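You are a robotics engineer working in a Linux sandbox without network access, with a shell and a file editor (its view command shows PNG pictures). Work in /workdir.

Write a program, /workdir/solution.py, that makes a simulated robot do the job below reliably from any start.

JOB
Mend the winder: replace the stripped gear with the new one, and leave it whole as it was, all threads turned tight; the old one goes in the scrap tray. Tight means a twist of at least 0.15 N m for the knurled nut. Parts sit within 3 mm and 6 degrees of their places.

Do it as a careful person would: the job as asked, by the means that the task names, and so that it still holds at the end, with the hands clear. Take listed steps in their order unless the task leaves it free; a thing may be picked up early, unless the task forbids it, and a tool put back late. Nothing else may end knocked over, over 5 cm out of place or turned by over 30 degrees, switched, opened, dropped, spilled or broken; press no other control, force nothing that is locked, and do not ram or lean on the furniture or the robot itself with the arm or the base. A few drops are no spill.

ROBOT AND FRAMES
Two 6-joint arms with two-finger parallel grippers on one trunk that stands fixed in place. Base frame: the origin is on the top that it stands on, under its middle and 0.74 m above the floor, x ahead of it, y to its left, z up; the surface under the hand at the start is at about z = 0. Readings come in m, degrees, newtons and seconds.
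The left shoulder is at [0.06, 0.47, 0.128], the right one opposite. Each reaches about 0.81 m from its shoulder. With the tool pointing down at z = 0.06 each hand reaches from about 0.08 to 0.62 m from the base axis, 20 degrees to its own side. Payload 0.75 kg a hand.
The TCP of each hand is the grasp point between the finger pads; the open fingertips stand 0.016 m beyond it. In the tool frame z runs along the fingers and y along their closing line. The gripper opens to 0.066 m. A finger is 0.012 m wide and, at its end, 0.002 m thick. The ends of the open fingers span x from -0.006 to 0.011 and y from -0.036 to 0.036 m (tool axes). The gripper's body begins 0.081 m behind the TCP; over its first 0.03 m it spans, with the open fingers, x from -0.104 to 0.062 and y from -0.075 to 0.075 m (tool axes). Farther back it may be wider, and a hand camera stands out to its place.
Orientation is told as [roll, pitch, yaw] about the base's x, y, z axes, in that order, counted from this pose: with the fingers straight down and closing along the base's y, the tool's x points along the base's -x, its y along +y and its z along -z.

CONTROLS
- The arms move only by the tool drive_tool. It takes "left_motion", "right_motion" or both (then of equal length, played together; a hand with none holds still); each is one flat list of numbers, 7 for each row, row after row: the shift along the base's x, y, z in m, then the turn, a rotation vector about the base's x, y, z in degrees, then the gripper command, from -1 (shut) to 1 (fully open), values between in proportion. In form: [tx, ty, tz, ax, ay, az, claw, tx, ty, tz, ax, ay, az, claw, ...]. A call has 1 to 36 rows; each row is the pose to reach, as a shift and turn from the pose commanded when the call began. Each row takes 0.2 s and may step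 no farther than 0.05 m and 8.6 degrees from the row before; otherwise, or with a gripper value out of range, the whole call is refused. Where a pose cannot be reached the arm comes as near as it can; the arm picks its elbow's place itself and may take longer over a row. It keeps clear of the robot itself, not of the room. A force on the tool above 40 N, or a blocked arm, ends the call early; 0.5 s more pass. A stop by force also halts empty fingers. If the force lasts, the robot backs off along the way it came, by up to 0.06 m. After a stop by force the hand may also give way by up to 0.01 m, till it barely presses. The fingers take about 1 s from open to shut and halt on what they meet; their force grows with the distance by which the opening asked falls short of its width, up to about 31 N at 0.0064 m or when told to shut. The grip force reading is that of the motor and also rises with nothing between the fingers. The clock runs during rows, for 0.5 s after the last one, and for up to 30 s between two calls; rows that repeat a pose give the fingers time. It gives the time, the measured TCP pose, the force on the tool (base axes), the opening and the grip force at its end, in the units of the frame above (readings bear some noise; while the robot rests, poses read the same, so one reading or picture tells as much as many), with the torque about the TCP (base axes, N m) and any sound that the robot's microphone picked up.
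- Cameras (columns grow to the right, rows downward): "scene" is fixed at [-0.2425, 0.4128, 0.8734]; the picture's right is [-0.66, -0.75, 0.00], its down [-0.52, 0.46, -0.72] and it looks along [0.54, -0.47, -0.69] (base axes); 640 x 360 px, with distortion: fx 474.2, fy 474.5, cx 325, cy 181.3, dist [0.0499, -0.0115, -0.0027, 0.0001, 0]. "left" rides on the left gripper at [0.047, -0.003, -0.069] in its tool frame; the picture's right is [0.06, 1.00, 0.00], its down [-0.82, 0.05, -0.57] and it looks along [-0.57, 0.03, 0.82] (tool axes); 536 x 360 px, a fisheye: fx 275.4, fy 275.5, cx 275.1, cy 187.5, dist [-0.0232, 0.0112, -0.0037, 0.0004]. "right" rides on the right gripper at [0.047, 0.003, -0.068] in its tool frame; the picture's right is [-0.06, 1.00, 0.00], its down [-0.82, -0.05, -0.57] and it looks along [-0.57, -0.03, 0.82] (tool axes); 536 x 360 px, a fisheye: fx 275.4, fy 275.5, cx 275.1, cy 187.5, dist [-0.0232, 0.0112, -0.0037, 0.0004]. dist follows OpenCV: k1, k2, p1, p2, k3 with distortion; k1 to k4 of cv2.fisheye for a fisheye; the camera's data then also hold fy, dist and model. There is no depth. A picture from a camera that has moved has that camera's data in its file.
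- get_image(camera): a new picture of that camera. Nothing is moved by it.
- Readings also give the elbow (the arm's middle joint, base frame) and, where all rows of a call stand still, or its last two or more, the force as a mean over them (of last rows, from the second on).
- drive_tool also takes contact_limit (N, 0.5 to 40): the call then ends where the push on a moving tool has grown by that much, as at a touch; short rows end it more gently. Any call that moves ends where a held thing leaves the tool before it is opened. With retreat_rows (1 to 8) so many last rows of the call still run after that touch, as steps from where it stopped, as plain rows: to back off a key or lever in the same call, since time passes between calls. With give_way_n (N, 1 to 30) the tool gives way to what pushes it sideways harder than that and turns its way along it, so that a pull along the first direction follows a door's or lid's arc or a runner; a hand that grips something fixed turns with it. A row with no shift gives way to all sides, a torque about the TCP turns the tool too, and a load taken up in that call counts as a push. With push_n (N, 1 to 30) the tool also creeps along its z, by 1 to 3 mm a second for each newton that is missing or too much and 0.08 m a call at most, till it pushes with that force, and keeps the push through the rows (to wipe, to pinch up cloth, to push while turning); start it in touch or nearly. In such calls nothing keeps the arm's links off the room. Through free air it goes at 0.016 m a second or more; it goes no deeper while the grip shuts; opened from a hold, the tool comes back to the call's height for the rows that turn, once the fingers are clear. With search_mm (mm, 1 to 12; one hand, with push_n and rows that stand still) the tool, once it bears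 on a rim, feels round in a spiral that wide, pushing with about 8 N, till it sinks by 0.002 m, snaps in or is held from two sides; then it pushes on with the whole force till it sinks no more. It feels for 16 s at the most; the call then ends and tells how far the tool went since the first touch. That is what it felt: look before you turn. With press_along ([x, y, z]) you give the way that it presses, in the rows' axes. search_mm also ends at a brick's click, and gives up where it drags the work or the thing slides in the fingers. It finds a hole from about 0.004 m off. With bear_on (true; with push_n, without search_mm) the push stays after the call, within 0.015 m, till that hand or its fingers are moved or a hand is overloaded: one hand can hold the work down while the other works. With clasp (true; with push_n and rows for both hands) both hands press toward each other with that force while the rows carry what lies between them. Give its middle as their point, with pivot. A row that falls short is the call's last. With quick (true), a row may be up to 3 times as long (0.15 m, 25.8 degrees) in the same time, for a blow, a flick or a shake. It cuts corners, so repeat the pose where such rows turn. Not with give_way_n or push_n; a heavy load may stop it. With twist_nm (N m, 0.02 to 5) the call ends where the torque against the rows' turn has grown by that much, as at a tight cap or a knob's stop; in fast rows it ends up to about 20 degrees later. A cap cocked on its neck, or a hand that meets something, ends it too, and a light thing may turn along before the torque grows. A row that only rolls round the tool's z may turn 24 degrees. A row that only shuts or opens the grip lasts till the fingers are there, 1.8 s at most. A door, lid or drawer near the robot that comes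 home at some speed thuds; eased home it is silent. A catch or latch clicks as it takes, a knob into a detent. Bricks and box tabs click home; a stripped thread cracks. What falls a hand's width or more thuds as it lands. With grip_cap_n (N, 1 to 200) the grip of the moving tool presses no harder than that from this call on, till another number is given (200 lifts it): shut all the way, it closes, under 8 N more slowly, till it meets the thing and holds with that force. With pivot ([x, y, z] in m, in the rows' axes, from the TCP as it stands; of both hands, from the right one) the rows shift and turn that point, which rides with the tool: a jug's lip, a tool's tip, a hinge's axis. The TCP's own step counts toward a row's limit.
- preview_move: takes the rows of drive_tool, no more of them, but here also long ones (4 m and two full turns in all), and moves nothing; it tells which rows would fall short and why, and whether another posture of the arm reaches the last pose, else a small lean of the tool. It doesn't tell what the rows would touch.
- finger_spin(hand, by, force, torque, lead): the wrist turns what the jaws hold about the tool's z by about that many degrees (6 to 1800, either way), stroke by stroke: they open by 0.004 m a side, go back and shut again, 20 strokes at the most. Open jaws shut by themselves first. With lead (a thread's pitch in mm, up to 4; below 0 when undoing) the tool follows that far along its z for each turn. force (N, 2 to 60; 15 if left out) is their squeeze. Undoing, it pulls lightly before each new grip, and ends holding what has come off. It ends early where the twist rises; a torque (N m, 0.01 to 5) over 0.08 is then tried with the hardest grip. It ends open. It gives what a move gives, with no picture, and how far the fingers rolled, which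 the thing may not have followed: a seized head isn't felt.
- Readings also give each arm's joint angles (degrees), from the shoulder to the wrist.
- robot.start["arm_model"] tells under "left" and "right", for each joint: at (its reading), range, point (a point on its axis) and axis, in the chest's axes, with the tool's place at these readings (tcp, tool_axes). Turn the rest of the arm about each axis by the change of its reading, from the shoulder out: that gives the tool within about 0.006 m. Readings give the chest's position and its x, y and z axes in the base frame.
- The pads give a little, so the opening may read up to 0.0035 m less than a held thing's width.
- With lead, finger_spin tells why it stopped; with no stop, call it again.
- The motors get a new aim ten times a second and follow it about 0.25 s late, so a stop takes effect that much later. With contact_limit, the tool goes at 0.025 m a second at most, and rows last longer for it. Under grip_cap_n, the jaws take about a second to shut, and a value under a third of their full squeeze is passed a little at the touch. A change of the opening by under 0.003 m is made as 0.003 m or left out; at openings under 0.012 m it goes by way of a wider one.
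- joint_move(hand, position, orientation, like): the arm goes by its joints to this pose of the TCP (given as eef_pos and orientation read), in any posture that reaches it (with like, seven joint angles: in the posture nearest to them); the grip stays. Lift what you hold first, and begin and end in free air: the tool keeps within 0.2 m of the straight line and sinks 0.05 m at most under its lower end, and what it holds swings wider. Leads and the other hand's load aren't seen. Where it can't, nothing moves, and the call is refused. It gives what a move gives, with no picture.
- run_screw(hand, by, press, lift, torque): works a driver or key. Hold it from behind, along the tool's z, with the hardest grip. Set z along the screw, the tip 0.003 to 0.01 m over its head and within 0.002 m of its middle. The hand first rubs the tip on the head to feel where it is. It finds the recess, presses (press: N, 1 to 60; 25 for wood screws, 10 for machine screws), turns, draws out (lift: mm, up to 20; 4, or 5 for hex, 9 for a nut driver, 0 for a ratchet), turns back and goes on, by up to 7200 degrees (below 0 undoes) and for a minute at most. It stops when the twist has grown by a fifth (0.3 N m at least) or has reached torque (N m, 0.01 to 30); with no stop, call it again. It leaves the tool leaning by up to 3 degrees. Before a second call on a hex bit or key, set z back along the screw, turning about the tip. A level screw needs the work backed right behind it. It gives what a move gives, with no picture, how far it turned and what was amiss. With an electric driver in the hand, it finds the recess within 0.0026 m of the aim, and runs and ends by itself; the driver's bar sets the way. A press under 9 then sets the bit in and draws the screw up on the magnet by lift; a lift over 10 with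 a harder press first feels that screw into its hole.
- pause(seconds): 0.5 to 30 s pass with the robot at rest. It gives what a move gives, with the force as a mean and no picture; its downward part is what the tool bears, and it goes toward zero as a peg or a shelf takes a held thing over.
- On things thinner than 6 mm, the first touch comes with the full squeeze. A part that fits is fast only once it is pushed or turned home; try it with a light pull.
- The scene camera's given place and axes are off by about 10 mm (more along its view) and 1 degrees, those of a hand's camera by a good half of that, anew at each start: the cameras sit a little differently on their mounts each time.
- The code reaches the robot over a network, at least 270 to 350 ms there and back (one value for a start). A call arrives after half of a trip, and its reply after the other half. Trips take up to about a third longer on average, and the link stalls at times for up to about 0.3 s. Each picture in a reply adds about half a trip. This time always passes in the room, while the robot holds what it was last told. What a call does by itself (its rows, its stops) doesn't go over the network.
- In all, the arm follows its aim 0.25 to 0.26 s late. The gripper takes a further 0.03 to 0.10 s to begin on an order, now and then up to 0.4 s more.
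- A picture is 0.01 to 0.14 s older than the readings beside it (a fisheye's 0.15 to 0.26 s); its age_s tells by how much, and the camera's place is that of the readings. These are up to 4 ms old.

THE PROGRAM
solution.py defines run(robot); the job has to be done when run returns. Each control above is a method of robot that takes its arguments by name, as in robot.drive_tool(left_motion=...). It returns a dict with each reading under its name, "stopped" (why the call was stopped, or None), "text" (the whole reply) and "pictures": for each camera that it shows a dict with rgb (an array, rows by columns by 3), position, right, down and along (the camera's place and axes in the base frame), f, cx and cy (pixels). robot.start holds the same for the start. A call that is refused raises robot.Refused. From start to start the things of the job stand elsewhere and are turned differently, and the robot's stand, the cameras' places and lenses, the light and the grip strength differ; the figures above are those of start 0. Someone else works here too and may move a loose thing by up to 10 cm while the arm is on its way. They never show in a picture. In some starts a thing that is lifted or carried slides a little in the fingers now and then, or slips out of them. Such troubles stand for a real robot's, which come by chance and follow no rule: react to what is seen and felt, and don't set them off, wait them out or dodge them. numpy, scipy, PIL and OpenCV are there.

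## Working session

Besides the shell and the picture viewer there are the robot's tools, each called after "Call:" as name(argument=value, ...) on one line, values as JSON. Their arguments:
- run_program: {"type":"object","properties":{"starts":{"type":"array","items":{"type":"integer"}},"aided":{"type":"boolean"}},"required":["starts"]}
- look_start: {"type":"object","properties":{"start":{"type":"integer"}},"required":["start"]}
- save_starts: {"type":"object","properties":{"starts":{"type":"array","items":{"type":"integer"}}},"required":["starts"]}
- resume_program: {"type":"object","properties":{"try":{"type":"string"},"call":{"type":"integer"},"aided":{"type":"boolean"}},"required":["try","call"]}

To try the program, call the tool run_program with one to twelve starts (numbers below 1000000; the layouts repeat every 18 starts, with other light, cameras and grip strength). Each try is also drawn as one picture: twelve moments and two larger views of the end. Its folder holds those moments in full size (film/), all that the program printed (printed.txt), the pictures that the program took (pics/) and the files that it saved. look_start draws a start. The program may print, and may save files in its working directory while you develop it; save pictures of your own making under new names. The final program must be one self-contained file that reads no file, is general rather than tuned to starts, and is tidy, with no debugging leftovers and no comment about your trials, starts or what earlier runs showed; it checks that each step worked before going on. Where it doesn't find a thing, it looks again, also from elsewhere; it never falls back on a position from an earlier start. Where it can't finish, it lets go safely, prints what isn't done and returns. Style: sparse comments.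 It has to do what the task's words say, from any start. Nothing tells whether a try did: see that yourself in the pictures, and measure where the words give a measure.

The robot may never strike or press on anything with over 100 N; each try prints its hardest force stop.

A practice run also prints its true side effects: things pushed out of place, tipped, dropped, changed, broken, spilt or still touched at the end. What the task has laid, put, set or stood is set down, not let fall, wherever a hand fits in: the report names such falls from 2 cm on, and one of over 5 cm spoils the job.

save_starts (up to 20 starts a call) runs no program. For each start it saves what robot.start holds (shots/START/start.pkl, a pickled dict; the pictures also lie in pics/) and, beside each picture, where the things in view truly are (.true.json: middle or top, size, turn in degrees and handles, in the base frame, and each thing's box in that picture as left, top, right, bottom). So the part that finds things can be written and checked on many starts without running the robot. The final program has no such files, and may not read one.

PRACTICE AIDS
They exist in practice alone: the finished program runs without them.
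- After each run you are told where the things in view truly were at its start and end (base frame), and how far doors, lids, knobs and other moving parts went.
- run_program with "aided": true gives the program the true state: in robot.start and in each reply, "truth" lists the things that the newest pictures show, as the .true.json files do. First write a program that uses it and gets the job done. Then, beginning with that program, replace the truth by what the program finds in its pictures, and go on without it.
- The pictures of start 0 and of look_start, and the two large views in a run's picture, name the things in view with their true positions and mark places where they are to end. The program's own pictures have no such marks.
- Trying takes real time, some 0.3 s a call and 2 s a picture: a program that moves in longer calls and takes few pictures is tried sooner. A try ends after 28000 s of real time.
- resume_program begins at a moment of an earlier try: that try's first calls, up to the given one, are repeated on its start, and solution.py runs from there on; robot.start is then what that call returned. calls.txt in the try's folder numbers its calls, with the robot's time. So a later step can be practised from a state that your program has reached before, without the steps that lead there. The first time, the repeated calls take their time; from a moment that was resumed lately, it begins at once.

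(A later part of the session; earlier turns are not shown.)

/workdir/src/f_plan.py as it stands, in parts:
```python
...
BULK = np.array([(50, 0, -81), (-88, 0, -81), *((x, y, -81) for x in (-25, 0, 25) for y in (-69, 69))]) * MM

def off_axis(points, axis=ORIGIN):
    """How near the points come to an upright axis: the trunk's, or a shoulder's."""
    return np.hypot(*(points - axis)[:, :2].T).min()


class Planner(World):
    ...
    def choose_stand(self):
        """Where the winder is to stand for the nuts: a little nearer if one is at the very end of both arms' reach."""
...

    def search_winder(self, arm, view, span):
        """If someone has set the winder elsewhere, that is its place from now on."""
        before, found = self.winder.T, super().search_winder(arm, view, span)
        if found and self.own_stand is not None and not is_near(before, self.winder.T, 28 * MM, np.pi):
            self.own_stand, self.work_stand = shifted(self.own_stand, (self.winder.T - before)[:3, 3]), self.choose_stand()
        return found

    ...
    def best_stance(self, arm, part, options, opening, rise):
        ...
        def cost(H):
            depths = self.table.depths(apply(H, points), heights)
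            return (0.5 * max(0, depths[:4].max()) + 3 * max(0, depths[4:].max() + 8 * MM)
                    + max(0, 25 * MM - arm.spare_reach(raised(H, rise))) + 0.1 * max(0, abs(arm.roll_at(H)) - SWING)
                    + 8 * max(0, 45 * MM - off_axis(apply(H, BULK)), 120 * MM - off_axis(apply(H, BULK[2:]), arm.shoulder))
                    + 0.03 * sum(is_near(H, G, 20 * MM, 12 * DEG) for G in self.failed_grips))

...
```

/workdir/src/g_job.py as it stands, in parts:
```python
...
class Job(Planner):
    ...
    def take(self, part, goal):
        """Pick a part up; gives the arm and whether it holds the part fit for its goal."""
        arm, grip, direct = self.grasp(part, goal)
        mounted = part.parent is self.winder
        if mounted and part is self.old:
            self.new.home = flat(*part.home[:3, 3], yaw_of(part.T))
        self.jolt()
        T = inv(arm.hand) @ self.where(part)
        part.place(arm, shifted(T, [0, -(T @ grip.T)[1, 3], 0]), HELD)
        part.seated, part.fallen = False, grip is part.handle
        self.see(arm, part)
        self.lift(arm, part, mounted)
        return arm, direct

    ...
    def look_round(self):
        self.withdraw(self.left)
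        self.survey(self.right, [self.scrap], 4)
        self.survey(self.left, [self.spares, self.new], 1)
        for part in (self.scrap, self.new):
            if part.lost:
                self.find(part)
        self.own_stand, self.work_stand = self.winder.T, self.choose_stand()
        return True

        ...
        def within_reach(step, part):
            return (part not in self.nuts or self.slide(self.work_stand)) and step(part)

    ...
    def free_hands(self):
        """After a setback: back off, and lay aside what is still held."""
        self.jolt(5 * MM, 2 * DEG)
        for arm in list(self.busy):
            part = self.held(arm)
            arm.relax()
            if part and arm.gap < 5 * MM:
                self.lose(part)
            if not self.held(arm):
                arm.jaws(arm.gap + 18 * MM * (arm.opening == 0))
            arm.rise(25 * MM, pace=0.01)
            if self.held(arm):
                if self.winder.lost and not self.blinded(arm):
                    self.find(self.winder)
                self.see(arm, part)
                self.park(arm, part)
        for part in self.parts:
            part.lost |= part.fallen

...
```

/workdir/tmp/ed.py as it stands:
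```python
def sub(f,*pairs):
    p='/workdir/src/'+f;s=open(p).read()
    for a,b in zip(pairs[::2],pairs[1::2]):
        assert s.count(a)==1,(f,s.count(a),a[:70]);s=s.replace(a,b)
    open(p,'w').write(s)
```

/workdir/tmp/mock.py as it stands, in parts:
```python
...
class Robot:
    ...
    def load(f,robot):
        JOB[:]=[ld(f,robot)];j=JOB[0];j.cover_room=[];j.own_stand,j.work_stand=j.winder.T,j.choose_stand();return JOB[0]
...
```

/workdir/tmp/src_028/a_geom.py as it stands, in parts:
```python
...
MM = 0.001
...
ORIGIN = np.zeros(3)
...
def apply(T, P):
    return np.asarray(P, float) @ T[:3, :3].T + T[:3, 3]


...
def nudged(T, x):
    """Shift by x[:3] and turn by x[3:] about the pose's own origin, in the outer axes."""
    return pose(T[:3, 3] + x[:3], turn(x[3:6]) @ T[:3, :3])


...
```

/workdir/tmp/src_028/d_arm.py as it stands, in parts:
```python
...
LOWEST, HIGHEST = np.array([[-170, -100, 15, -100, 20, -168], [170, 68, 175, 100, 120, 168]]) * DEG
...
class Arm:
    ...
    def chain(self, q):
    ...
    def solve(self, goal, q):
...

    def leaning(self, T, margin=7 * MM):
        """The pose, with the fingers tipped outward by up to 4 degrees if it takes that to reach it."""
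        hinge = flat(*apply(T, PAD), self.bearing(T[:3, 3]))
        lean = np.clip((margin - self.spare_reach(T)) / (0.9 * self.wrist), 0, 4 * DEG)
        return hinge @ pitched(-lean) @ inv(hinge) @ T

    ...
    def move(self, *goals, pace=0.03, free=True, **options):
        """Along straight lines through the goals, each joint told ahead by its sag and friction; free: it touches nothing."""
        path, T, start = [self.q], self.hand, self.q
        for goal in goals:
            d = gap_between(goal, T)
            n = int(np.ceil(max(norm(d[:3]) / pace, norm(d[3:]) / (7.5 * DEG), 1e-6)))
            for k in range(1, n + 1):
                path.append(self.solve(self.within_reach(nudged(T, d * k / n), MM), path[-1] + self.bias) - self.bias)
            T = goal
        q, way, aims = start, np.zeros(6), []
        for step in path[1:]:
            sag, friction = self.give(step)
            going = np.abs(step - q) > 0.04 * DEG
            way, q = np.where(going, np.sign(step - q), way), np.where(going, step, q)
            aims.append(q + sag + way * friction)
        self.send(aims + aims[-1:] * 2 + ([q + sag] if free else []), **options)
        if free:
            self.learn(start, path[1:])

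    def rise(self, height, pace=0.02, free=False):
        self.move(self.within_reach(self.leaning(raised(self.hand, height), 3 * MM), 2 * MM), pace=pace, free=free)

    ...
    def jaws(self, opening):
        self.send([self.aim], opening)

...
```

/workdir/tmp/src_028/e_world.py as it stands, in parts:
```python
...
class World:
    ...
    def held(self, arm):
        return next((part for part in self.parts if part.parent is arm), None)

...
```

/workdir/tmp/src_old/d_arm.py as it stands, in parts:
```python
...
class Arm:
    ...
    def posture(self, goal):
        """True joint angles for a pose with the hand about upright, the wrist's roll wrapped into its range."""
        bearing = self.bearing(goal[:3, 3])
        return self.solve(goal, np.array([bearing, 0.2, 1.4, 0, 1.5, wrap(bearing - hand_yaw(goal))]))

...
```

```bash
cd /workdir; cat src/dev.py; cat mk.sh build.sh tmp/mockall.sh
```

```text
# ---------------------------------------------------------------- DEV ONLY
import pickle, os, time, sys, traceback, functools
np.set_printoptions(linewidth=200, suppress=True, precision=1)
U = np.array([MM] * 3 + [DEG] * 3)
DEV = dict(out=None, depth=0, robot=None, draw=True)
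def say(*a):
    r = DEV['robot']
    if DEV['out']: print('%4d %5.0f ' % (r.n, r.clock) + '  ' * DEV['depth'], *a, file=DEV['out'], flush=True)
class Spy:
    def __init__(s, robot):
        s.r = robot; s.start = robot.start; s.Refused = robot.Refused; s.n = 0; s.log = []; s.clock = robot.start.get('clock', 0)
        s.truth = robot.start.get('truth'); s.winder = None; s.moves = []
    def __getattr__(s, name):
        f = getattr(s.r, name)
        def call(**k):
            try: r = f(**k)
            except s.Refused as e:
                say('REFUSED', name, e); raise
            s.n += 1
            s.truth = r.get('truth', s.truth); s.clock = r.get('clock', s.clock)
            s.log.append((s.n, name, k, {a: b for a, b in r.items() if a != 'pictures'}))
            extra = [l for l in r['text'].split('\n') if not l.startswith(('left_', 'right_', 'chest', 'clock', 'taken', 'left joints', 'right joints', 'stops so far'))]
            if extra or r.get('stopped'): say('!!', name, {a: b for a, b in k.items() if 'motion' not in a}, extra, r.get('stopped') or '')
            return r
        return call
def draw_sight(view, edges, name):
    sc = 2
    im = cv2.resize(view.rgb.clip(0, 255).astype(np.uint8)[..., ::-1], None, fx=sc, fy=sc, interpolation=cv2.INTER_CUBIC).copy()
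    cs, _ = cv2.findContours(cv2.resize(view.free, None, fx=sc, fy=sc), cv2.RETR_LIST, cv2.CHAIN_APPROX_SIMPLE); cv2.drawContours(im, cs, -1, (160, 80, 0))
    for e in edges:
        for p, a, o in zip(e.uv, e.aim, e.found):
            cv2.circle(im, tuple(np.round((p + .5) * sc - .5).astype(int)), 1, (255, 0, 255) if not o else (0, 255, 0) if norm(a - p) < 1 else (0, 0, 255), -1)
    cv2.imwrite(name, im, [cv2.IMWRITE_JPEG_QUALITY, 88])
class Keep(pickle.Pickler):
    def reducer_override(s, o):
        if isinstance(o, (View, Edges)): return (int, ())
        return NotImplemented
    def persistent_id(s, o): return 'robot' if isinstance(o, Spy) else None
def register():
    import types
    m = sys.modules.setdefault('sol', types.ModuleType('sol'))
    for n, c in list(globals().items()):
        if isinstance(c, type) and c.__module__ in ('<run_path>', '__main__', 'sol', 'solution'):
            c.__module__ = 'sol'; setattr(m, n, c)
def save(obj, name):
    register()
    with open(name, 'wb') as f: Keep(f).dump(obj)
def load(name, robot):
    class Un(pickle.Unpickler):
        def persistent_load(s, p): return robot
        def find_class(s, m, n): return globals()[n] if m == 'sol' else super().find_class(m, n)
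    with open(name, 'rb') as f: return Un(f).load()
TRUE = {'winder': 'yarn winder', 'cone': 'winding cone', 'crank': 'winder crank', 'cone nut': 'knurled nut', 'crank nut': 'knurled nut', 'cover': 'gear cover',
        'old gear': 'stripped gear', 'new gear': 'new gear', 'scrap tray': 'scrap tray', 'spares tray': 'blue spares tray'}
def vs_truth(w, part, truth=None):
    r = DEV['robot']; truth = truth or r.truth
    if not truth or part.T is None or w.winder.T is None: return ''
    for t in truth:
        if t['name'] == 'yarn winder' and r: r.winder = t
    tw = r.winder if r else next((t for t in truth if t['name'] == 'yarn winder'), None)
    c = apply(w.where(part), (part.cloud.min(0) + part.cloud.max(0)) / 2)
    ts = [t for t in truth if t['name'] == TRUE[part.name] and 'yaw' in t]
    if not ts or not tw: return '(no truth)'
    t = min(ts, key=lambda t: norm(np.array(t['centre']) - c))
    W = flat(*tw['centre'][:2], 0, tw['yaw'] * DEG)
    if part is w.winder: return 'abs err %s yaw %.1f true %s %.0f' % ((c - t['centre'])[:2] / MM, wrap(yaw_of(part.T) - t['yaw'] * DEG) / DEG, np.array(t['centre'][:2]) / MM, t['yaw'])
    a, b = apply(inv(w.winder.T), c), apply(inv(W), t['centre'])
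    per = part.period or (2 * np.pi / 22 if 'gear' in part.name else 2 * np.pi)
    return 'true %s yaw %.0f tilt %s | err %s yaw %.1f tilt %.1f' % (b / MM, wrap((t['yaw'] - tw['yaw']) * DEG) / DEG, t['tilt'], (a - b) / MM,
        wrap(yaw_of(w.where(part)) - yaw_of(w.winder.T) - (t['yaw'] - tw['yaw']) * DEG, per) / DEG, tilt_of(w.where(part)) / DEG)
def brief(v):
    if isinstance(v, Part): return v.name
    if isinstance(v, Arm): return v.side
    if isinstance(v, np.ndarray): return '%s/%.0f' % (v[:3, 3] / MM, yaw_of(v) / DEG if v[2, 2] > 0 else hand_yaw(v) / DEG) if v.shape == (4, 4) else ''
    if isinstance(v, (set, list, tuple)): return '[' + ','.join(map(brief, v)) + ']'
    if isinstance(v, float): return '%.4g' % v
    if isinstance(v, (str, int, bool, np.bool_)) or v is None: return str(v)
    return ''
def state(a):
    return 'hand %s lean %.1f j7 %.0f Fz %.1f gap %.1f' % (brief(a.hand), 180 - tilt_of(a.hand) / DEG, a.q[5] / DEG, a.borne, a.gap / MM)
def trace(cls, name, after=None, enter=True):
    f = getattr(cls, name)
    @functools.wraps(f)
    def g(self, *a, **k):
        head = name + ' ' + ' '.join(filter(None, map(brief, a)))
        if enter: say(head)
        DEV['depth'] += 1
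        try: r = f(self, *a, **k)
        except Trouble as e:
            say('RAISED in', name, e); raise
        finally: DEV['depth'] -= 1
        if after: say(('' if enter else head), '->', brief(r), after(self, r, *a, **k))
        return r
    setattr(cls, name, g)
FITS = []
def after_look(w, r, arm, view, *parts, **k):
    fits, FITS[:] = list(FITS), []
    if not fits: return ''
    if DEV['draw']: draw_sight(view, [e for e, _, ok in fits if ok] or [fits[0][0]], 's%04d.jpg' % DEV['robot'].n)
    text = ' / '.join(' '.join('%s %.2f' % (p.name, s) for p, s in shares.items() if p in parts or p is w.winder or p.parent is arm or s < .5) for _, shares, ok in fits if ok or shares is fits[0][1])
    text += ' (%d)' % len(fits) * (len(fits) > 2)
    return text + ''.join('\n' + ' ' * 22 + p.name + ': ' + vs_truth(w, p) for p in (parts or [w.winder]) if vs_truth(w, p))
def after_picture(w, r, arm):
    save(w, 'c%04d.pkl' % DEV['robot'].n); return state(arm)
def watch_fits():
    init, fit = Edges.__init__, World.fit
    def e_init(s, *a): init(s, *a); DEV['edges'] = s
    def w_fit(w, *a):
        shares, adopt = fit(w, *a)
        if sys._getframe(1).f_code.co_name == 'trial': return shares, adopt
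        entry = [DEV['edges'], shares, False]; FITS.append(entry)
        def mark(): entry[2] = True; adopt()
        return shares, mark
    Edges.__init__, World.fit = e_init, w_fit
    f = globals()['tooth_phase']
    def tp(view, cam, T, *a):
        r = f(view, cam, T, *a); say('teeth %.3f' % r[1], (inv(T) @ r[0])[:2, 3] / MM, '%.1f' % (yaw_of(inv(T) @ r[0]) / DEG)); return r
    globals()['tooth_phase'] = tp
    trace(World, 'look', after_look, False)
    trace(World, 'search', lambda w, r, arm, view, part, *a, **k: vs_truth(w, part))
    trace(World, 'trial', lambda w, r, arm, view, part: vs_truth(w, part).split('|')[-1], False)
    trace(Search, 'evidence', lambda s, r, *a: '%.0f %.2f' % r, False)
def watch():
    for n in 'take slide park discard put_on press_home undo tighten find free_hands give_up survey withdraw'.split(): trace(Job, n)
    watch_fits()
    trace(World, 'picture', after_picture, False)
    trace(Job, 'travel', lambda w, r, arm, *a, **k: state(arm), False)
    trace(Job, 'lower', lambda w, r, arm, *a, **k: state(arm), False)
    trace(Job, 'set_round', lambda w, r, arm, nut: 'out %d' % nut.strokes_out, False)
    trace(Planner, 'choose_spot', lambda w, r, *a, **k: '' if r[1] is None else 'tilt %.0f' % (tilt_of(r[1]) / DEG), False)
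    trace(Planner, 'choose_grip', lambda w, r, part, goal: 'lean %.0f' % (norm(lean_of(r[2])) / DEG), False)
    trace(Arm, 'align', lambda a, r, goal, point, *x, **k: 'miss %s' % ((apply(goal, point) - apply(a.hand, point)) / MM), False)
    trace(Arm, 'jaws', lambda a, r, *x: state(a), False)
    trace(Arm, 'spin', lambda a, r, *x: state(a), False)
    learn = Arm.learn
    def a_learn(a, start, path):
        DEV['robot'].moves.append((DEV['robot'].n, a.side, start, np.array(path), a.q, a.unsure.copy())); learn(a, start, path)
    Arm.learn = a_learn
plain_run, plain_steps, plain_carry = run, Job.steps, Job.carry_out
FIRST, LAST, RESUME, SCENE = 0, 99, None, None
def dev_steps(job):
    steps = SCENE(job, plain_steps(job)) if SCENE else plain_steps(job)
    job.names = {id(step): (k, name) for k, (name, step) in enumerate(steps)}
    return steps[FIRST:LAST + 1]
def dev_carry(job, step):
    k, name = job.names.get(id(step), (99, '?')); say('=====', k, name); save(job, 'step%02d.pkl' % k)
    try: plain_carry(job, step)
    except Trouble: raise
    except Exception: say(traceback.format_exc()); raise
def start_number(robot):
    import glob
    for f in glob.glob('/workdir/shots/*/start.pkl'):
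        s = pickle.load(open(f, 'rb'))
        if np.allclose(s['pictures']['scene']['position'], robot.start['pictures']['scene']['position'], atol=1e-4): return int(f.split('/')[-2])
def run(robot):
    global Job
    robot = DEV['robot'] = Spy(robot); DEV['out'] = open('dev.txt', 'w'); watch(); Job.steps, Job.carry_out = dev_steps, dev_carry
    real, t0 = Job, time.process_time(); register()
    try:
        if RESUME:
            job = load(RESUME, robot)
            Job = lambda robot: job
        plain_run(robot)
    except Exception:
        say(traceback.format_exc()); print(traceback.format_exc()[-400:])
    finally:
        Job = real; say('END cpu %.0f' % (time.process_time() - t0)); save(robot.log, 'log.pkl'); save(robot.moves, 'moves.pkl')
#!/bin/bash
# mk.sh 'python line' : dev build
cd /workdir; echo "$1" > tmp/cfg.py; ./build.sh src/dev.py tmp/cfg.py; python -m py_compile solution.py && echo built
#!/bin/bash
# build.sh extra-files... : joins the sources into solution.py
cd /workdir; cat src/[a-z]_*.py "$@" > solution.py
cd /workdir; ./mk.sh pass
ls tmp/state | xargs -P2 -I{} sh -c 'python tmp/mock.py {} 2>&1 | tail -3 | tr "\n" " " | cut -c1-200; echo' | grep .
for n in $(ls tmp/state); do grep -c LIMIT tmp/mock/$n/dev.txt | grep -v '^0'; echo -n "$n: "; grep -h "choose_grip" tmp/mock/$n/dev.txt | sed -E 's/.*choose_grip ([a-z ]+) (None|\[).*-> \[([a-z])[a-z]+,.*,(True|False)\] lean ([0-9]+).*/\3\5\4/' | sed 's/0True//; s/True//; s/0False/-/' | tr '\n' ',' ; tail -1 tmp/mock/$n/dev.txt; done
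```

```bash
cd /workdir; export PYTHONPATH=$PYTHONPATH:tmp; ls runs | tail -30 | tr '\n' ' '; echo; cat runs/031_start2011/printed.txt | head -30; sed -n 318,345p runs/031_start2011/calls.txt | cut -c1-220; python tmp/gearpics.py 031 | head
```

```text
028_start96 028_start98 028_start99 029_start1008 029_start1009 029_start1010 029_start1011 029_start1012 029_start1013 029_start1014 029_start1015 029_start1016 029_start1017 029_start1018 029_start1019 030_start1017 031_start1020 031_start1021 031_start1022 031_start1023 031_start1024 031_start1025 031_start2010 031_start2011 031_start2012 031_start2013 031_start2014 031_start2015 032_start2011 033_start2013 
Setback: stopped in row 12 (right hand): the held thing left the tool; the commanded pose is now the measured one.
Setback: the right hand fell short.
Setback: the right hand fell short.
Setback: the right hand fell short.
Setback: the right hand fell short.
Setback: the right hand fell short.
Setback: the right hand fell short.
Setback: the right hand fell short.
Setback: the right hand fell short.
Setback: the right hand fell short.
Setback: the right hand fell short.
Setback: the right hand fell short.
Setback: the right hand fell short.
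Stopped: the step kept going wrong. Not done: fit the cone; clear the hands.
318 769.6 s drive_tool
319 771.5 s drive_tool
320 772.8 s drive_tool
321 774.1 s drive_tool
322 776.3 s drive_tool
323 776.7 s get_image
324 781.3 s drive_tool
325 782.5 s drive_tool
326 783.7 s drive_tool
327 785.0 s drive_tool
328 786.2 s drive_tool
329 787.4 s drive_tool
330 788.5 s drive_tool
331 789.7 s drive_tool
332 790.8 s drive_tool
333 791.8 s drive_tool
334 793.0 s drive_tool
335 794.1 s drive_tool
336 795.2 s drive_tool
337 796.5 s drive_tool
338 797.5 s drive_tool
339 798.6 s drive_tool
340 799.8 s drive_tool
341 800.9 s drive_tool
342 802.2 s drive_tool
343 803.4 s drive_tool
344 804.6 s drive_tool
345 805.9 s drive_tool
```

```bash
cd /workdir; cat src/c_model.py; sed -n 1,110p src/a_geom.py
```

```text
# ---------------------------------------------------------------- the parts, in mm; the winder's x runs from crank to cone

def slack(xy, z, tilt, yaw):
    return np.array([xy * MM, xy * MM, z * MM, tilt * DEG, tilt * DEG, yaw * DEG])


FIXED, LAID, MOUNTED, HELD, TUMBLED = (slack(*s) for s in (
    (0, 0, 0, 0), (4, 0.5, 0.7, 4), (0.5, 3, 1.5, 3), (1.5, 1.5, 2, 2), (10, 12, 10, 10)))
PAD = np.array([0, 0, 8 * MM])
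NUT_HEIGHT = 13.8
OVERTURNED = pose(UP * NUT_HEIGHT * MM, TOOL_DOWN)


class Grip:
    """A place for the finger pads on a part: x, height and yaw, what the shut fingers read there, and their spare room."""

    def __init__(self, x, z, yaw, width, room=18):
        self.T, self.width, self.opening = flat(x * MM, 0, z * MM, yaw * DEG), width * MM, (width + room) * MM

    def hand(self, yaw=0.0, lean=0.0):
        return self.T @ flat(yaw=yaw) @ pitched(-lean) @ pose(R=TOOL_DOWN) @ pose(-PAD)


class Part:
    """
    home: its place on the winder. period: the turn after which it looks the same, 0 if it is round.
    grip: where it is held when upright; handle: where it is held to be stood up again.
    mouths: its heights on the way home at which a shaft, pin, stud or tooth has to enter.
    tilts: the ways it can lie, each a turn about x and y and a height; the first is upright.
    """

    def __init__(self, name, solids, home=(0, 0, 0), period=0, grip=None, handle=None, mouths=(), tilts=((0, 0, 0),)):
        self.name, self.solids, self.period, self.grip, self.handle = name, solids, period * DEG, grip, handle
        self.home, self.mouths = pose(np.array(home) * MM), np.array(mouths) * MM
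        self.cloud = np.vstack([solid.cloud() for solid in solids])
        self.cog = next((solid for solid in solids if isinstance(solid, Cog)), None)
        self.rests = [raised(self.grounded(pose(R=turn([x * DEG, 0, 0])) @ pitched(y * DEG)), z * MM) for x, y, z in tilts]
        self.seated = self.fallen = False
        self.strokes_out = self.spins = 0
        self.place(None, None, FIXED)

    def grounded(self, T):
        return raised(T, -apply(T, self.cloud)[:, 2].min())

    def place(self, parent, T, loose):
        """parent carries the part (None is the table); loose is how far T may be off, in the parent's axes."""
        self.parent, self.T, self.slack, self.lost = parent, T, loose, T is None


def tray(colour, x0, x1, y, foot, floor, top, wall):
    walls = [((x0, -y), (x1, wall - y)), ((x0, y - wall), (x1, y)), ((x0, -y), (x0 + wall, y)), ((x1 - wall, -y), (x1, y))]
    return [Box(colour, (x0, -y, foot), (x1, y, floor), edges=False)] + [Box(colour, (*a, foot), (*b, top)) for a, b in walls]


def make_parts():
    body = [Box(SLATE, (-134.4, -59.6, 3.5), (134.4, 59.6, 17.2)), *tray(CREAM, -120, 90, 51.5, 17.2, 18, 44, 3),
            Round(GREY, -55, 0, 18, 26, 36, edges=False), Round(GREY, -55, 0, 20, 43.5, 11.8), Round(GREY, -55, 0, 20, 78.5, 6.7),
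            Round(GREY, 41, 0, 18, 26, 16, edges=False), Round(GREY, 41, 0, 20, 43, 9.5), Round(GREY, 41, 0, 20, 70, 5.8),
            Round(STEEL, 3, 0, 10, 41, 3), Round(STEEL, 115, 30, 17, 98, 1.5, edges=False),
            Box(STEEL, (113, 20, 98), (117, 40, 117), edges=False)]
    for x, y in ((77, -33), (-106, 33)):
        body += [Round(CREAM, x, y, 10, 43.9, 7), Round(STEEL, x, y, 40, 61, 3)]
    cover = [Box(CREAM, (-105, -51.5, 0), (105, 51.5, 4.9)), Box(CREAM, (4.5, -29.6, 3), (15.3, 29.6, 21), edges=False),
             *(Bore(CREAM, x, y, 4.9, r) for x, y, r in ((-40.1, 0, 7.7), (56, 0, 6.8), (92, -33, 3.7), (-90.6, 33, 3.7)))]
    crank = [Round(RED, 0, 0, 0, 22, 11.8), Box(RED, (-49, -6.9, 14), (0, 6.9, 20)), Round(WOOD, -49.2, 0, 20.5, 51, 8.7)]
    cone = [Round(GREEN, 0, 0, 0, 15, 12, edges=False), Round(GREEN, 0, 0, 15, 18, 29.9), Round(GREEN, 0, 0, 18, 94, 19.8, 14.5)]
    leaning = [(x, 0, z) for z, tilts in ((0, (0, -14, 14, -28, 28, -42, 42)), (44, (0, -25, 25))) for x in tilts]
    any_way = [(x, y, 0) for y, step in ((0, 45), (-45, 60), (45, 60), (-90, 360), (90, 360)) for x in range(0, 360, step)]

    def nut(name, x, y):
        return Part(name, [Round(GOLD, 0, 0, 0, NUT_HEIGHT, 13.1)], (x, y, 49), 0, Grip(0, 12, 0, 24.4, 17), Grip(0, 7, 0, 24.4),
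                    [61], [(0, y, 0) for y in (0, 45, 90)])

    def gear(name, colour):
        solids = [Cog(colour, 8, 22), Round(colour, 0, 0, 8, 25, 9), Bore(colour, 0, 0, 25, 4.2)]
        return Part(name, solids, (3, 0, 18), 0, Grip(0, 19, 0, 16.6), Grip(0, 4, 0, 46.5), [70, 41, 26],
                    [(0, y, 0) for y in (0, 131, 180)])

    return [
        Part("winder", body, period=360, tilts=[(0, 0, 3.5)]),
        Part("cone", cone, (41, 0, 56), 0, Grip(0, 61, 0, 33.6, 24), Grip(0, 61, 0, 33.6, 24), [70],
             [(0, y, 0) for y in (0, 40, 70, 101, 130, 180)]),
        Part("crank", crank, (-55, 0, 64), 360, Grip(0, 11, 180, 22.7), Grip(-49.2, 38, 0, 16.4), [78.5],
             [(0, -19, 0), (180, 26, 0), *any_way]),
        nut("cone nut", 77, -33),
        nut("crank nut", -106, 33),
        Part("cover", cover, (-15, 0, 44), 360, Grip(9.9, 16, 90, 11.2), None, [78.5, 70, 61], leaning + [(0, -11, 0), (0, 11, 0)]),
        gear("old gear", ORANGE),
        gear("new gear", WHITE),
        Part("scrap tray", tray(RED, -65, 65, 55, 0, 4, 35, 4), period=180),
        Part("spares tray", tray(BLUE, -60, 60, 60, 0, 4, 14, 4), period=90)]
"""Mend the yarn winder: strip it down, swap the middle gear, and build it up again."""
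from contextlib import suppress
from functools import partial

import cv2
import numpy as np
from scipy import ndimage
from scipy.spatial.transform import Rotation

MM = 0.001
DEG = np.pi / 180
UP = np.array([0.0, 0.0, 1.0])
LEVEL = np.array([1.0, 1.0, 0.0])
ORIGIN = np.zeros(3)
TOOL_DOWN = np.diag([-1.0, 1.0, -1.0])


class Trouble(Exception):
    """A step could not be finished."""


class Setback(Trouble):
    """A step went wrong in a way that a fresh attempt may mend."""


# ---------------------------------------------------------------- poses

def pose(p=(0, 0, 0), R=None):
    T = np.eye(4)
    T[:3, 3] = p
    if R is not None:
        T[:3, :3] = R
    return T


def turn(v):
    return cv2.Rodrigues(np.array(v, float))[0]


def rotvec(R):
    return Rotation.from_matrix(R[:3, :3]).as_rotvec()


def flat(x=0.0, y=0.0, z=0.0, yaw=0.0):
    return pose((x, y, z), turn(UP * yaw))


def hand_pose(p, yaw):
    return pose(p, turn(UP * yaw) @ TOOL_DOWN)


def inv(T):
    return pose(-T[:3, :3].T @ T[:3, 3], T[:3, :3].T)


def apply(T, P):
    return np.asarray(P, float) @ T[:3, :3].T + T[:3, 3]


def shifted(T, d):
    return pose(T[:3, 3] + d, T[:3, :3])


def nudged(T, x):
    """Shift by x[:3] and turn by x[3:] about the pose's own origin, in the outer axes."""
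    return pose(T[:3, 3] + x[:3], turn(x[3:6]) @ T[:3, :3])


def gap_between(A, B):
    return np.r_[A[:3, 3] - B[:3, 3], rotvec(A[:3, :3] @ B[:3, :3].T)]


def is_near(A, B, distance, angle):
    d = gap_between(A, B)
    return norm(d[:3]) < distance and norm(d[3:]) < angle


def wrap(a, period=2 * np.pi):
    return (a + period / 2) % period - period / 2


def yaw_of(T):
    return np.arctan2(T[1, 0] - T[0, 1], T[0, 0] + T[1, 1])


def hand_yaw(T):
    return yaw_of(T[:3, :3] @ TOOL_DOWN)


def tilt_of(T):
    return np.arccos(np.clip(T[2, 2], -1, 1))


def lean_of(H):
    """The turn that takes a hand from straight down to this pose."""
    return rotvec(H @ inv(hand_pose(ORIGIN, hand_yaw(H))))


def pitched(angle):
    return pose(R=turn([0, angle, 0]))


def raised(T, height):
    return shifted(T, UP * height)


def lattice(lo, hi, step):
    """A grid of points on the level z = 0."""
    x, y = np.meshgrid(*(np.arange(a, b + step / 2, step) for a, b in zip(lo, hi)), indexing="ij")
    return np.dstack([x, y, 0 * x])
```

```bash
cd /workdir; export PYTHONPATH=$PYTHONPATH:tmp; ls runs/032_start2011 runs/033_start2013 runs/031_start2011; cat runs/032_start2011/printed.txt | cut -c1-260 | head -30; echo; cat runs/033_start2013/printed.txt | cut -c1-260 | head -30; cat tmp/tcps.py; python tmp/tcps.py 031_start2011 300 324 | cut -c1-200 | head -30
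```

```text
runs/031_start2011:
calls.txt
film
film.png
pics
printed.txt
solution.py

runs/032_start2011:
calls.txt
film
film.png
printed.txt
solution.py

runs/033_start2013:
calls.txt
film
film.png
pics
printed.txt
solution.py
['stopped', 'text', 'clock', 'left_eef_pos', 'left_orientation', 'left_wrist_force', 'left_ft_torque', 'left_finger_gap', 'left_grasp_force', 'left_joint angles', 'left_elbow', 'right_eef_pos', 'right_orientation', 'right_wrist_force', 'right_ft_torque', 'righ
clock: 781.3
left_eef_pos: [0.306, 0.4389, 0.2827]
left_orientation: [-2.7, -1.5, -0.1]
left_wrist_force: [-0.4, 0.7, -0.1]
left_ft_torque: [0.04, 0.0, -0.01]
left_finger_gap: 0.066
left_grasp_force: 0.0
left_joint angles: [5.2, -21.3, 0.0, 101.2, 2.6, 98.4, 5.4]
left_elbow: [0.007, 0.475, 0.4293]
right_eef_pos: [0.3806, -0.1616, 0.0907]
right_orientation: [-1.7, 43.9, 15.9]
right_wrist_force: [-4.9, -3.4, 0.5]
right_ft_torque: [0.02, -0.02, 0.03]
right_finger_gap: 0.0577
right_grasp_force: 0.0
right_joint angles: [37.9, 52.6, 0.0, 42.9, 16.6, 125.6, 25.9]
right_elbow: [0.2768, -0.3011, 0.2631]
right hand out of reach, approached as far as the arm can: row 15 (row 15: joint 5 at its end (1 is at the shoulder); short by 0.008 m and 1.0 degrees)
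right joints allow a turn about the tool's z of: [140.0, -200.0]
chest position: [-0.0004, -0.0001, 0.128]
chest axes: [[1.0, 0.0, 0.0], [0.0, 1.0, 0.0], [0.0, 0.0, 1.0]]
[0, 0, 0.025] right hand would fall short: row 1 (row 1: joint 5 at its end (1 is at the shoulder); short by 0.018 m and 0.0 degrees; no clear posture reaches the last pose from here; it does with the tool turned by [11.0, -8.0, -7.0] degrees about the base ax
[0, 0, -0.01] every row is in reach
[-0.02, -0.02, 0.0] every row is in reach
[-0.02, -0.02, 0.025] every row is in reach

2013 pose 0.006 right hand would fall short: row 2, 3 (row 2: joint 6 at its end (1 is at the shoulder); short by 0.185 m and 52.0 degrees; another posture of the arm
2013 pose 0.003 right hand would fall short: row 2, 3 (row 2: joint 6 at its end (1 is at the shoulder); short by 0.186 m and 52.0 degrees; another posture of the arm
2013 pose 0 right hand would fall short: row 2, 3 (row 2: joint 6 at its end (1 is at the shoulder); short by 0.186 m and 52.0 degrees; another posture of the arm
2013 pose -0.003 right hand would fall short: row 2, 3 (row 2: joint 6 at its end (1 is at the shoulder); short by 0.186 m and 52.0 degrees; no clear posture reaches t
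2013 pose -0.006 right hand would fall short: row 2, 3 (row 2: joint 6 at its end (1 is at the shoulder); short by 0.187 m and 53.0 degrees; no clear posture reaches t
0 -170 0 0.005 r 0.280 bulk 0.194 z 0.086 cloud 0.176 wrist 0.280  3 (row 2: joint 6 at its end (1 is at the shoulder); s
0 -170 0 0.03 r 0.280 bulk 0.194 z 0.111 cloud 0.176 wrist 0.280  3 (row 2: joint 6 at its end (1 is at the shoulder); s
0 -170 0 0.07 r 0.280 bulk 0.194 z 0.151 cloud 0.176 wrist 0.280  3 (row 2: joint 6 at its end (1 is at the shoulder); s
0 -170 17 0.005 r 0.280 bulk 0.174 z 0.057 cloud 0.158 wrist 0.222  3 (row 2: joint 6 at its end (1 is at the shoulder); s
0 -170 17 0.03 r 0.280 bulk 0.174 z 0.082 cloud 0.158 wrist 0.222  3 (row 2: joint 6 at its end (1 is at the shoulder); s
0 -170 17 0.07 r 0.280 bulk 0.174 z 0.122 cloud 0.158 wrist 0.222  3 (row 2: joint 6 at its end (1 is at the shoulder); s
0 -170 35 0.005 r 0.280 bulk 0.163 z 0.022 cloud 0.116 wrist 0.165  3 (row 2: joint 6 at its end (1 is at the shoulder); s
0 -170 35 0.03 r 0.280 bulk 0.163 z 0.047 cloud 0.116 wrist 0.165  3 (row 2: joint 6 at its end (1 is at the shoulder); s
0 -170 35 0.07 r 0.280 bulk 0.163 z 0.087 cloud 0.116 wrist 0.165  3 (row 2: joint 6 at its end (1 is at the shoulder); s
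0 -135 0 0.005 r 0.280 bulk 0.216 z 0.086 cloud 0.169 wrist 0.280  3 (row 2: joint 6 at its end (1 is at the shoulder); s
0 -135 0 0.03 r 0.280 bulk 0.216 z 0.111 cloud 0.169 wrist 0.280  3 (row 2: joint 6 at its end (1 is at the shoulder); s
0 -135 0 0.07 r 0.280 bulk 0.216 z 0.151 cloud 0.169 wrist 0.280  3 (row 2: joint 6 at its end (1 is at the shoulder); s
0 -135 17 0.005 r 0.280 bulk 0.195 z 0.063 cloud 0.147 wrist 0.222  3 (row 2: joint 6 at its end (1 is at the shoulder); s
0 -135 17 0.03 r 0.280 bulk 0.195 z 0.088 cloud 0.147 wrist 0.222  3 (row 2: joint 6 at its end (1 is at the shoulder); s
0 -135 17 0.07 r 0.280 bulk 0.195 z 0.128 cloud 0.147 wrist 0.222  3 (row 2: joint 6 at its end (1 is at the shoulder); s
0 -135 35 0.005 r 0.280 bulk 0.182 z 0.033 cloud 0.102 wrist 0.165  3 (row 2: joint 6 at its end (1 is at the shoulder); s
0 -135 35 0.03 r 0.280 bulk 0.182 z 0.058 cloud 0.102 wrist 0.165  3 (row 2: joint 6 at its end (1 is at the shoulder); s
0 -135 35 0.07 r 0.280 bulk 0.182 z 0.098 cloud 0.102 wrist 0.165  3 (row 2: joint 6 at its end (1 is at the shoulder); s
0 90 0 0.005 r 0.108 bulk 0.039 z 0.086 cloud 0.048 wrist 0.108 (row 3: the arm would meet the robot's body; short by 0
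0 90 0 0.03 r 0.101 bulk 0.032 z 0.111 cloud 0.041 wrist 0.101 (row 3: the arm would meet the robot's body; short by 0
0 90 0 0.07 r 0.081 bulk 0.012 z 0.151 cloud 0.021 wrist 0.081 (row 3: the arm would meet the robot's body; short by 0
0 90 17 0.005 r 0.132 bulk 0.043 z 0.062 cloud 0.051 wrist 0.074 (row 3: the arm would meet the robot's body; short by 0
0 90 17 0.03 r 0.129 bulk 0.039 z 0.087 cloud 0.048 wrist 0.070 (row 3: the arm would meet the robot's body; short by 0
0 90 17 0.07 r 0.105 bulk 0.015 z 0.127 cloud 0.024 wrist 0.046 (row 3: the arm would meet the robot's body; short by 0
0 90 35 0.005 r 0.170 bulk 0.067 z 0.032 cloud 0.062 wrist 0.055 (row 3: the arm would meet the robot's body; short by 0
import glob,os,json,numpy as np,pickle,sys
sys.path.insert(0,'.')
import solution as S
np.set_printoptions(precision=0,suppress=True)
run,a,b=sys.argv[1],int(sys.argv[2]),int(sys.argv[3])
class R: pass
r=R(); r.start=pickle.load(open('shots/15/start.pkl','rb'))
arms={s:S.Arm(r,s) for s in('left','right')}
calls=[l.split() for l in open(f'runs/{run}/calls.txt')]
pics=sorted(f for f in glob.glob(f'runs/{run}/pics/*.json') if not os.path.basename(f).startswith('000') and 'true' not in f)
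g=[c for c in calls if c[-1]=='get_image']; out=[]
for c,p in zip(g,pics):
    if a<=int(c[0])<=b:
        j=json.load(open(p)); u,_,vt=np.linalg.svd(np.array([j['right'],j['down'],j['along']]).T); side=os.path.basename(p)[4:-5]
        H=S.pose(j['position'],u@vt)@S.inv(arms[side].mount)
        out.append('%s/%s%s %s y%.0f l%.0f'%(c[0],os.path.basename(p)[:3],side[0],H[:3,3]*1000,S.hand_yaw(H)/S.DEG,S.norm(S.lean_of(H))/S.DEG))
for k in range(0,len(out),4): print(' | '.join(out[k:k+4]))
301/345r [ 110. -161.   94.] y50 l4 | 303/347r [ 244. -217.   71.] y-12 l19 | 305/349r [ 239. -219.   18.] y-12 l19 | 308/352r [ 239. -220.   21.] y-12 l19
310/354r [ 240. -220.   35.] y-12 l19 | 312/356r [156. -35. 110.] y88 l4 | 314/358r [155. -33.  96.] y87 l4 | 323/368r [153. -33. 144.] y87 l2
```

View /workdir/tmp/gears031.png

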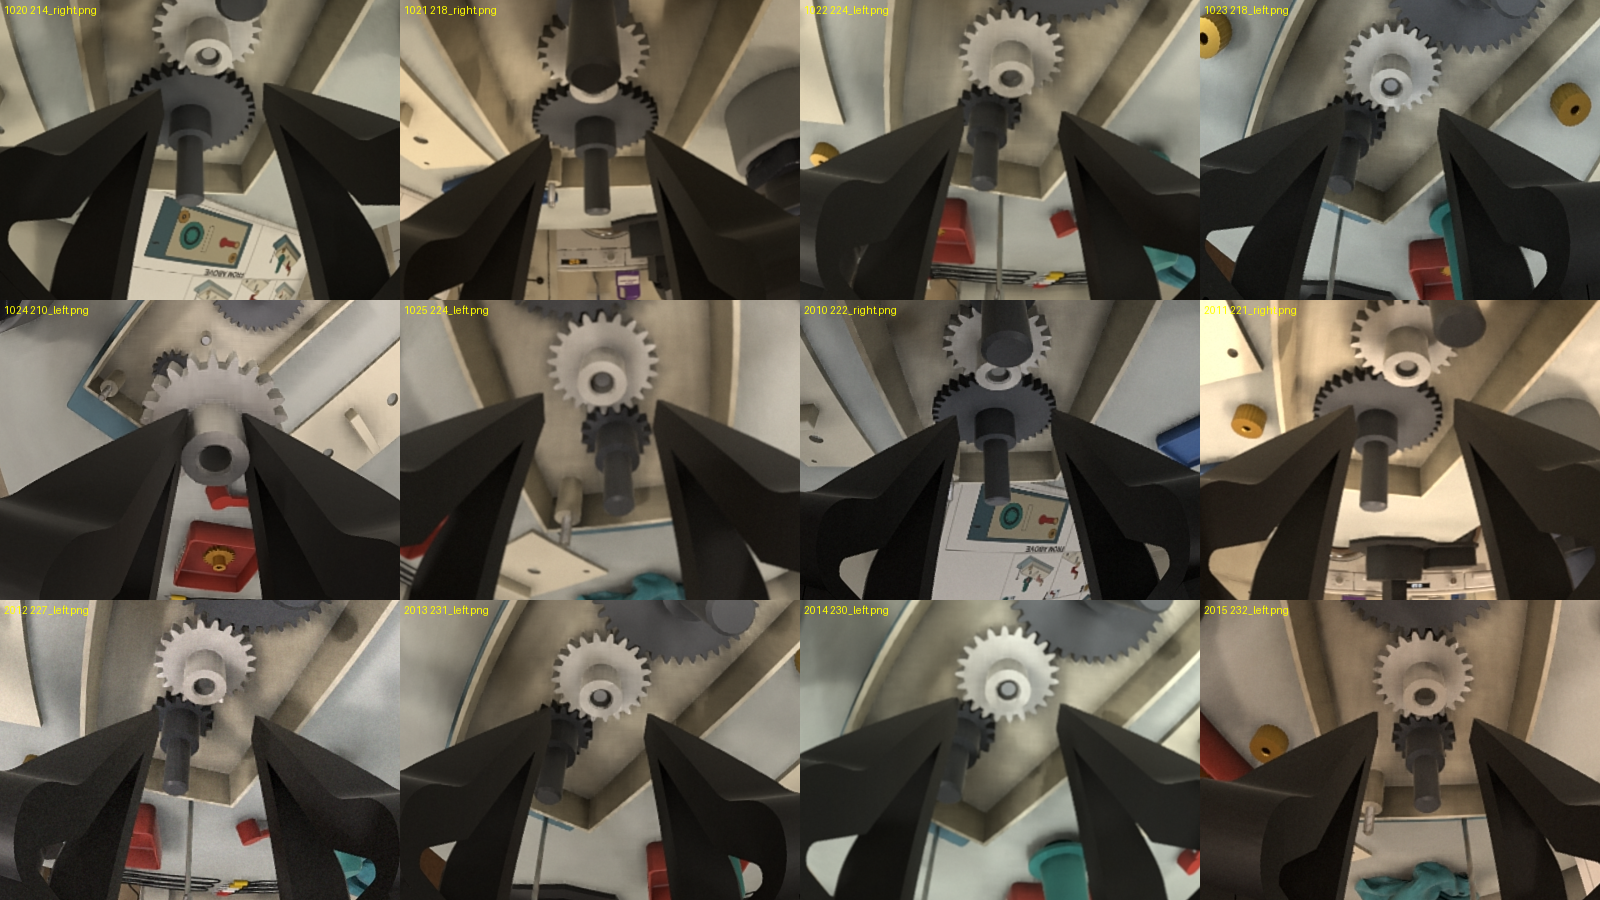

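```bash
cd /workdir; export PYTHONPATH=$PYTHONPATH:tmp; cat tmp/sheet.py | head -30; python tmp/sheet.py 031_start1024 208 232 1 4 tmp/s.png | head
```

```text
import sys, glob, os
from PIL import Image, ImageDraw
run,a,b=sys.argv[1],int(sys.argv[2]),int(sys.argv[3]); step=int(sys.argv[4]) if len(sys.argv)>4 else 1
w=int(sys.argv[5]) if len(sys.argv)>5 else 268
fs=[f for f in sorted(glob.glob(f'runs/{run}/pics/*.png')) if a<=int(os.path.basename(f)[:3])<=b][::step]
h=w*360//536; n=1608//w
M=Image.new('RGB',(n*w,h*((len(fs)+n-1)//n)))
for k,f in enumerate(fs):
    im=Image.open(f).convert('RGB').resize((w,h),Image.LANCZOS); ImageDraw.Draw(im).text((3,3),os.path.basename(f)[:-4],fill='yellow'); M.paste(im,(w*(k%n),h*(k//n)))
M.save(sys.argv[6] if len(sys.argv)>6 else 'tmp/sheet.png'); print(len(fs))
9
```

```bash
cd /workdir; export PYTHONPATH=$PYTHONPATH:tmp; python tmp/sheet.py 031_start1024 208 250 1 268 tmp/s.png | head
```

```text
15
```

View /workdir/tmp/s.png

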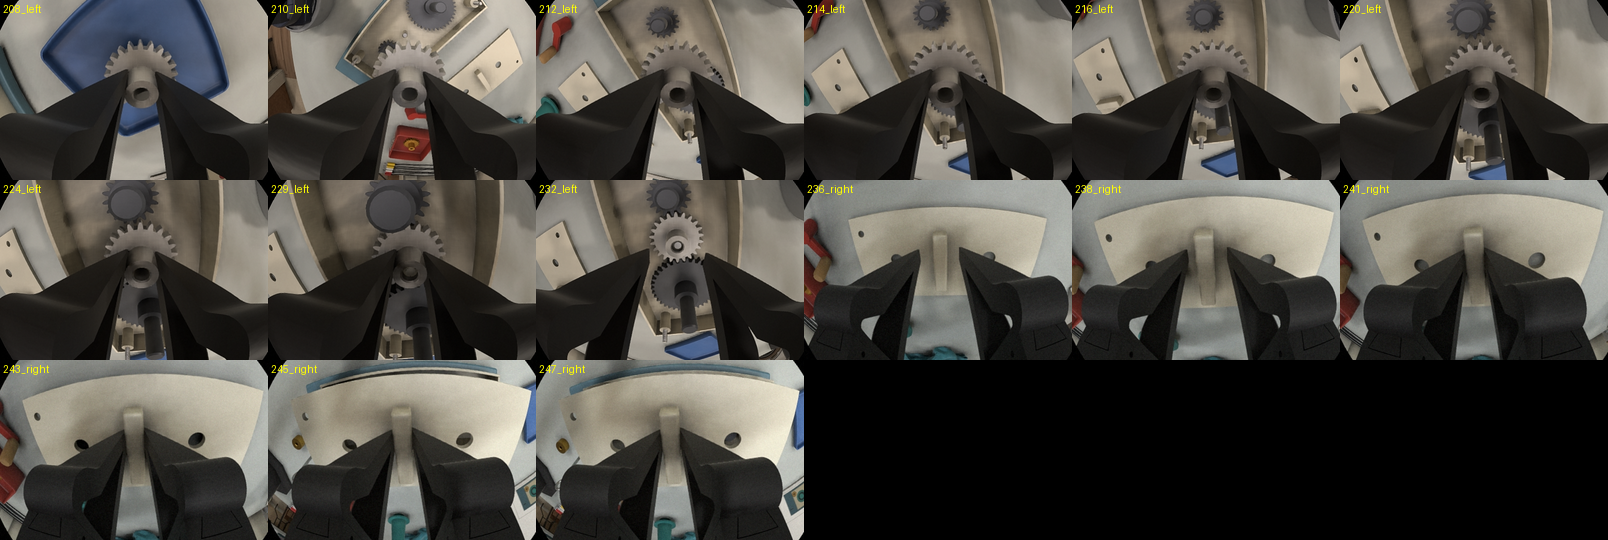

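```bash
cd /workdir; export PYTHONPATH=$PYTHONPATH:tmp; cat tmp/ed.py; cp -r src tmp/src_031
python - <<'E' 2>&1 | tail -20
import pickle,glob,numpy as np
import solution as S
mx=[]
for f in sorted(glob.glob('runs/02[5-8]_start*/log.pkl')):
    try:
        class U(pickle.Unpickler):
            def persistent_load(s,p): return None
        L=U(open(f,'rb')).load()
    except Exception as e: print(f,e); continue
    v=[r[s+'_joint angles'][5] for _,_,_,r in L for s in('left','right') if s+'_joint angles' in r]
    if v: mx.append((f.split('/')[1][4:],max(v),min(v)))
print([(n,a) for n,a,b in mx if a>112]); print(len(mx), min(b for n,a,b in mx))
E
```

```text
def sub(f,*pairs):
    p='/workdir/src/'+f;s=open(p).read()
    for a,b in zip(pairs[::2],pairs[1::2]):
        assert s.count(a)==1,(f,s.count(a),a[:70]);s=s.replace(a,b)
    open(p,'w').write(s)
[('start85', 113.4), ('start79', 112.6), ('start98', 113.8)]
14 23.9
```

```bash
cd /workdir; export PYTHONPATH=$PYTHONPATH:tmp
python - <<'E'
from ed import sub
sub('d_arm.py',
'''    def leaning(self, T, margin=7 * MM):''',
'''    def posture(self, T, q):
        """The readings for a pose, drawn in or leaning less where the arm's length or the wrist's pitch falls short."""
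        q = self.solve(self.within_reach(T, MM), q + self.bias)
        excess = q[4] - self.bias[4] - HIGHEST[4]
        if excess > 0:
            q = self.solve(self.within_reach(nudged(T, np.r_[ORIGIN, -excess * self.chain(q)[2][4]]), MM), q)
        return q - self.bias

    def leaning(self, T, margin=7 * MM):''',
'''                path.append(self.solve(self.within_reach(nudged(T, d * k / n), MM), path[-1] + self.bias) - self.bias)''',
'''                path.append(self.posture(nudged(T, d * k / n), path[-1]))''')
sub('f_plan.py',
'''def off_axis(points, axis=ORIGIN):
    """How near the points come to an upright axis: the trunk's, or a shoulder's."""
    return np.hypot(*(points - axis)[:, :2].T).min()
''',
'''def off_axis(points, axis=ORIGIN, flare=0.6):
    """How near the points come to an upright axis: a shoulder's, or that of the trunk, which widens toward its foot."""
    return (np.hypot(*(points - axis)[:, :2].T) - flare * np.maximum(0.1 - points[:, 2], 0)).min()
''',
'''off_axis(apply(H, BULK[2:]), arm.shoulder))''', '''off_axis(apply(H, BULK[2:]), arm.shoulder, 0))''',
'''    def search_winder(self, arm, view, span):''',
'''    def note_stands(self):
        self.own_stand, self.work_stand = self.winder.T, self.choose_stand()

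    def search_winder(self, arm, view, span):''')
sub('g_job.py',
'''        self.own_stand, self.work_stand = self.winder.T, self.choose_stand()
        return True''','''        self.note_stands()
        return True''',
'''        mounted = part.parent is self.winder
        if mounted and part is self.old:''','''        mounted = part.parent is self.winder
        if part is self.cone and part.seated:  # The first close look at the winder.
            self.note_stands()
        if mounted and part is self.old:''',
'''            if not self.held(arm):
                arm.jaws(arm.gap + 18 * MM * (arm.opening == 0))
            arm.rise(25 * MM, pace=0.01)
            if self.held(arm):
                if self.winder.lost''','''            if not self.held(arm):
                arm.jaws(arm.gap + 18 * MM * (arm.opening == 0))
                with suppress(Setback):
                    arm.rise(25 * MM, pace=0.01)
            else:
                arm.rise(25 * MM, pace=0.01)
                if self.winder.lost''')
E
cp -r tmp/mock tmp/mock_before 2>/dev/null; time sh tmp/mockall.sh 2>&1 | cut -c1-200 | tail -45
```

```text
built
The winder is mended. 1 sim time 640 
The winder is mended. 0 sim time 676 
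The winder is mended. 12 sim time 621 
The winder is mended. 13 sim time 612 
The winder is mended. 15 sim time 620 
The winder is mended. 16 sim time 636 
The winder is mended. 17 sim time 676 
The winder is mended. 3 sim time 621 
The winder is mended. 4 sim time 628 
The winder is mended. 5 sim time 643 
The winder is mended. 9 sim time 639 
The winder is mended. 7 sim time 691 
0: r-,r-,r-,l-,r-,r,l16,r,l,r,r,r, 317   676  END cpu 8
1: r-,r-,r-,l-,r-,r,l,r,l,r,r,r, 312   640  END cpu 7
12: r-,r-,r-,r-,r-,r,r23,r,r,r,r,r, 303   621  END cpu 7
13: r-,r-,r-,r-,r-,r,r3,r,r,r,r,r, 302   612  END cpu 7
15: r-,r-,r-,r-,r-,r,l8,r,r,r,r,r, 305   620  END cpu 8
16: r-,r-,r-,r-,r-,r,l,r,r,r,r,r, 308   636  END cpu 7
17: r-,l-,r-,l-,r-,r,l8,r,l,r,l,r, 318   676  END cpu 7
3: r-,r-,r-,r-,r-,r,l23,r,r,r,r,r, 306   621  END cpu 6
4: r-,r-,r-,r-,r-,r,l16,r,r,r,r,r, 306   628  END cpu 7
5: r-,r-,r-,r-,r-,r,l8,r,r,r,r,r, 309   643  END cpu 7
7: r-,r-,r-,r-,l-,r-,r,l8,r,l,r,r-,r,r, 336   691  END cpu 8
9: r-,r-,r-,l-,l-,r,l,l,l,r,r,r, 308   639  END cpu 7
real	0m48.674s
user	1m28.794s
sys	0m6.384s
```

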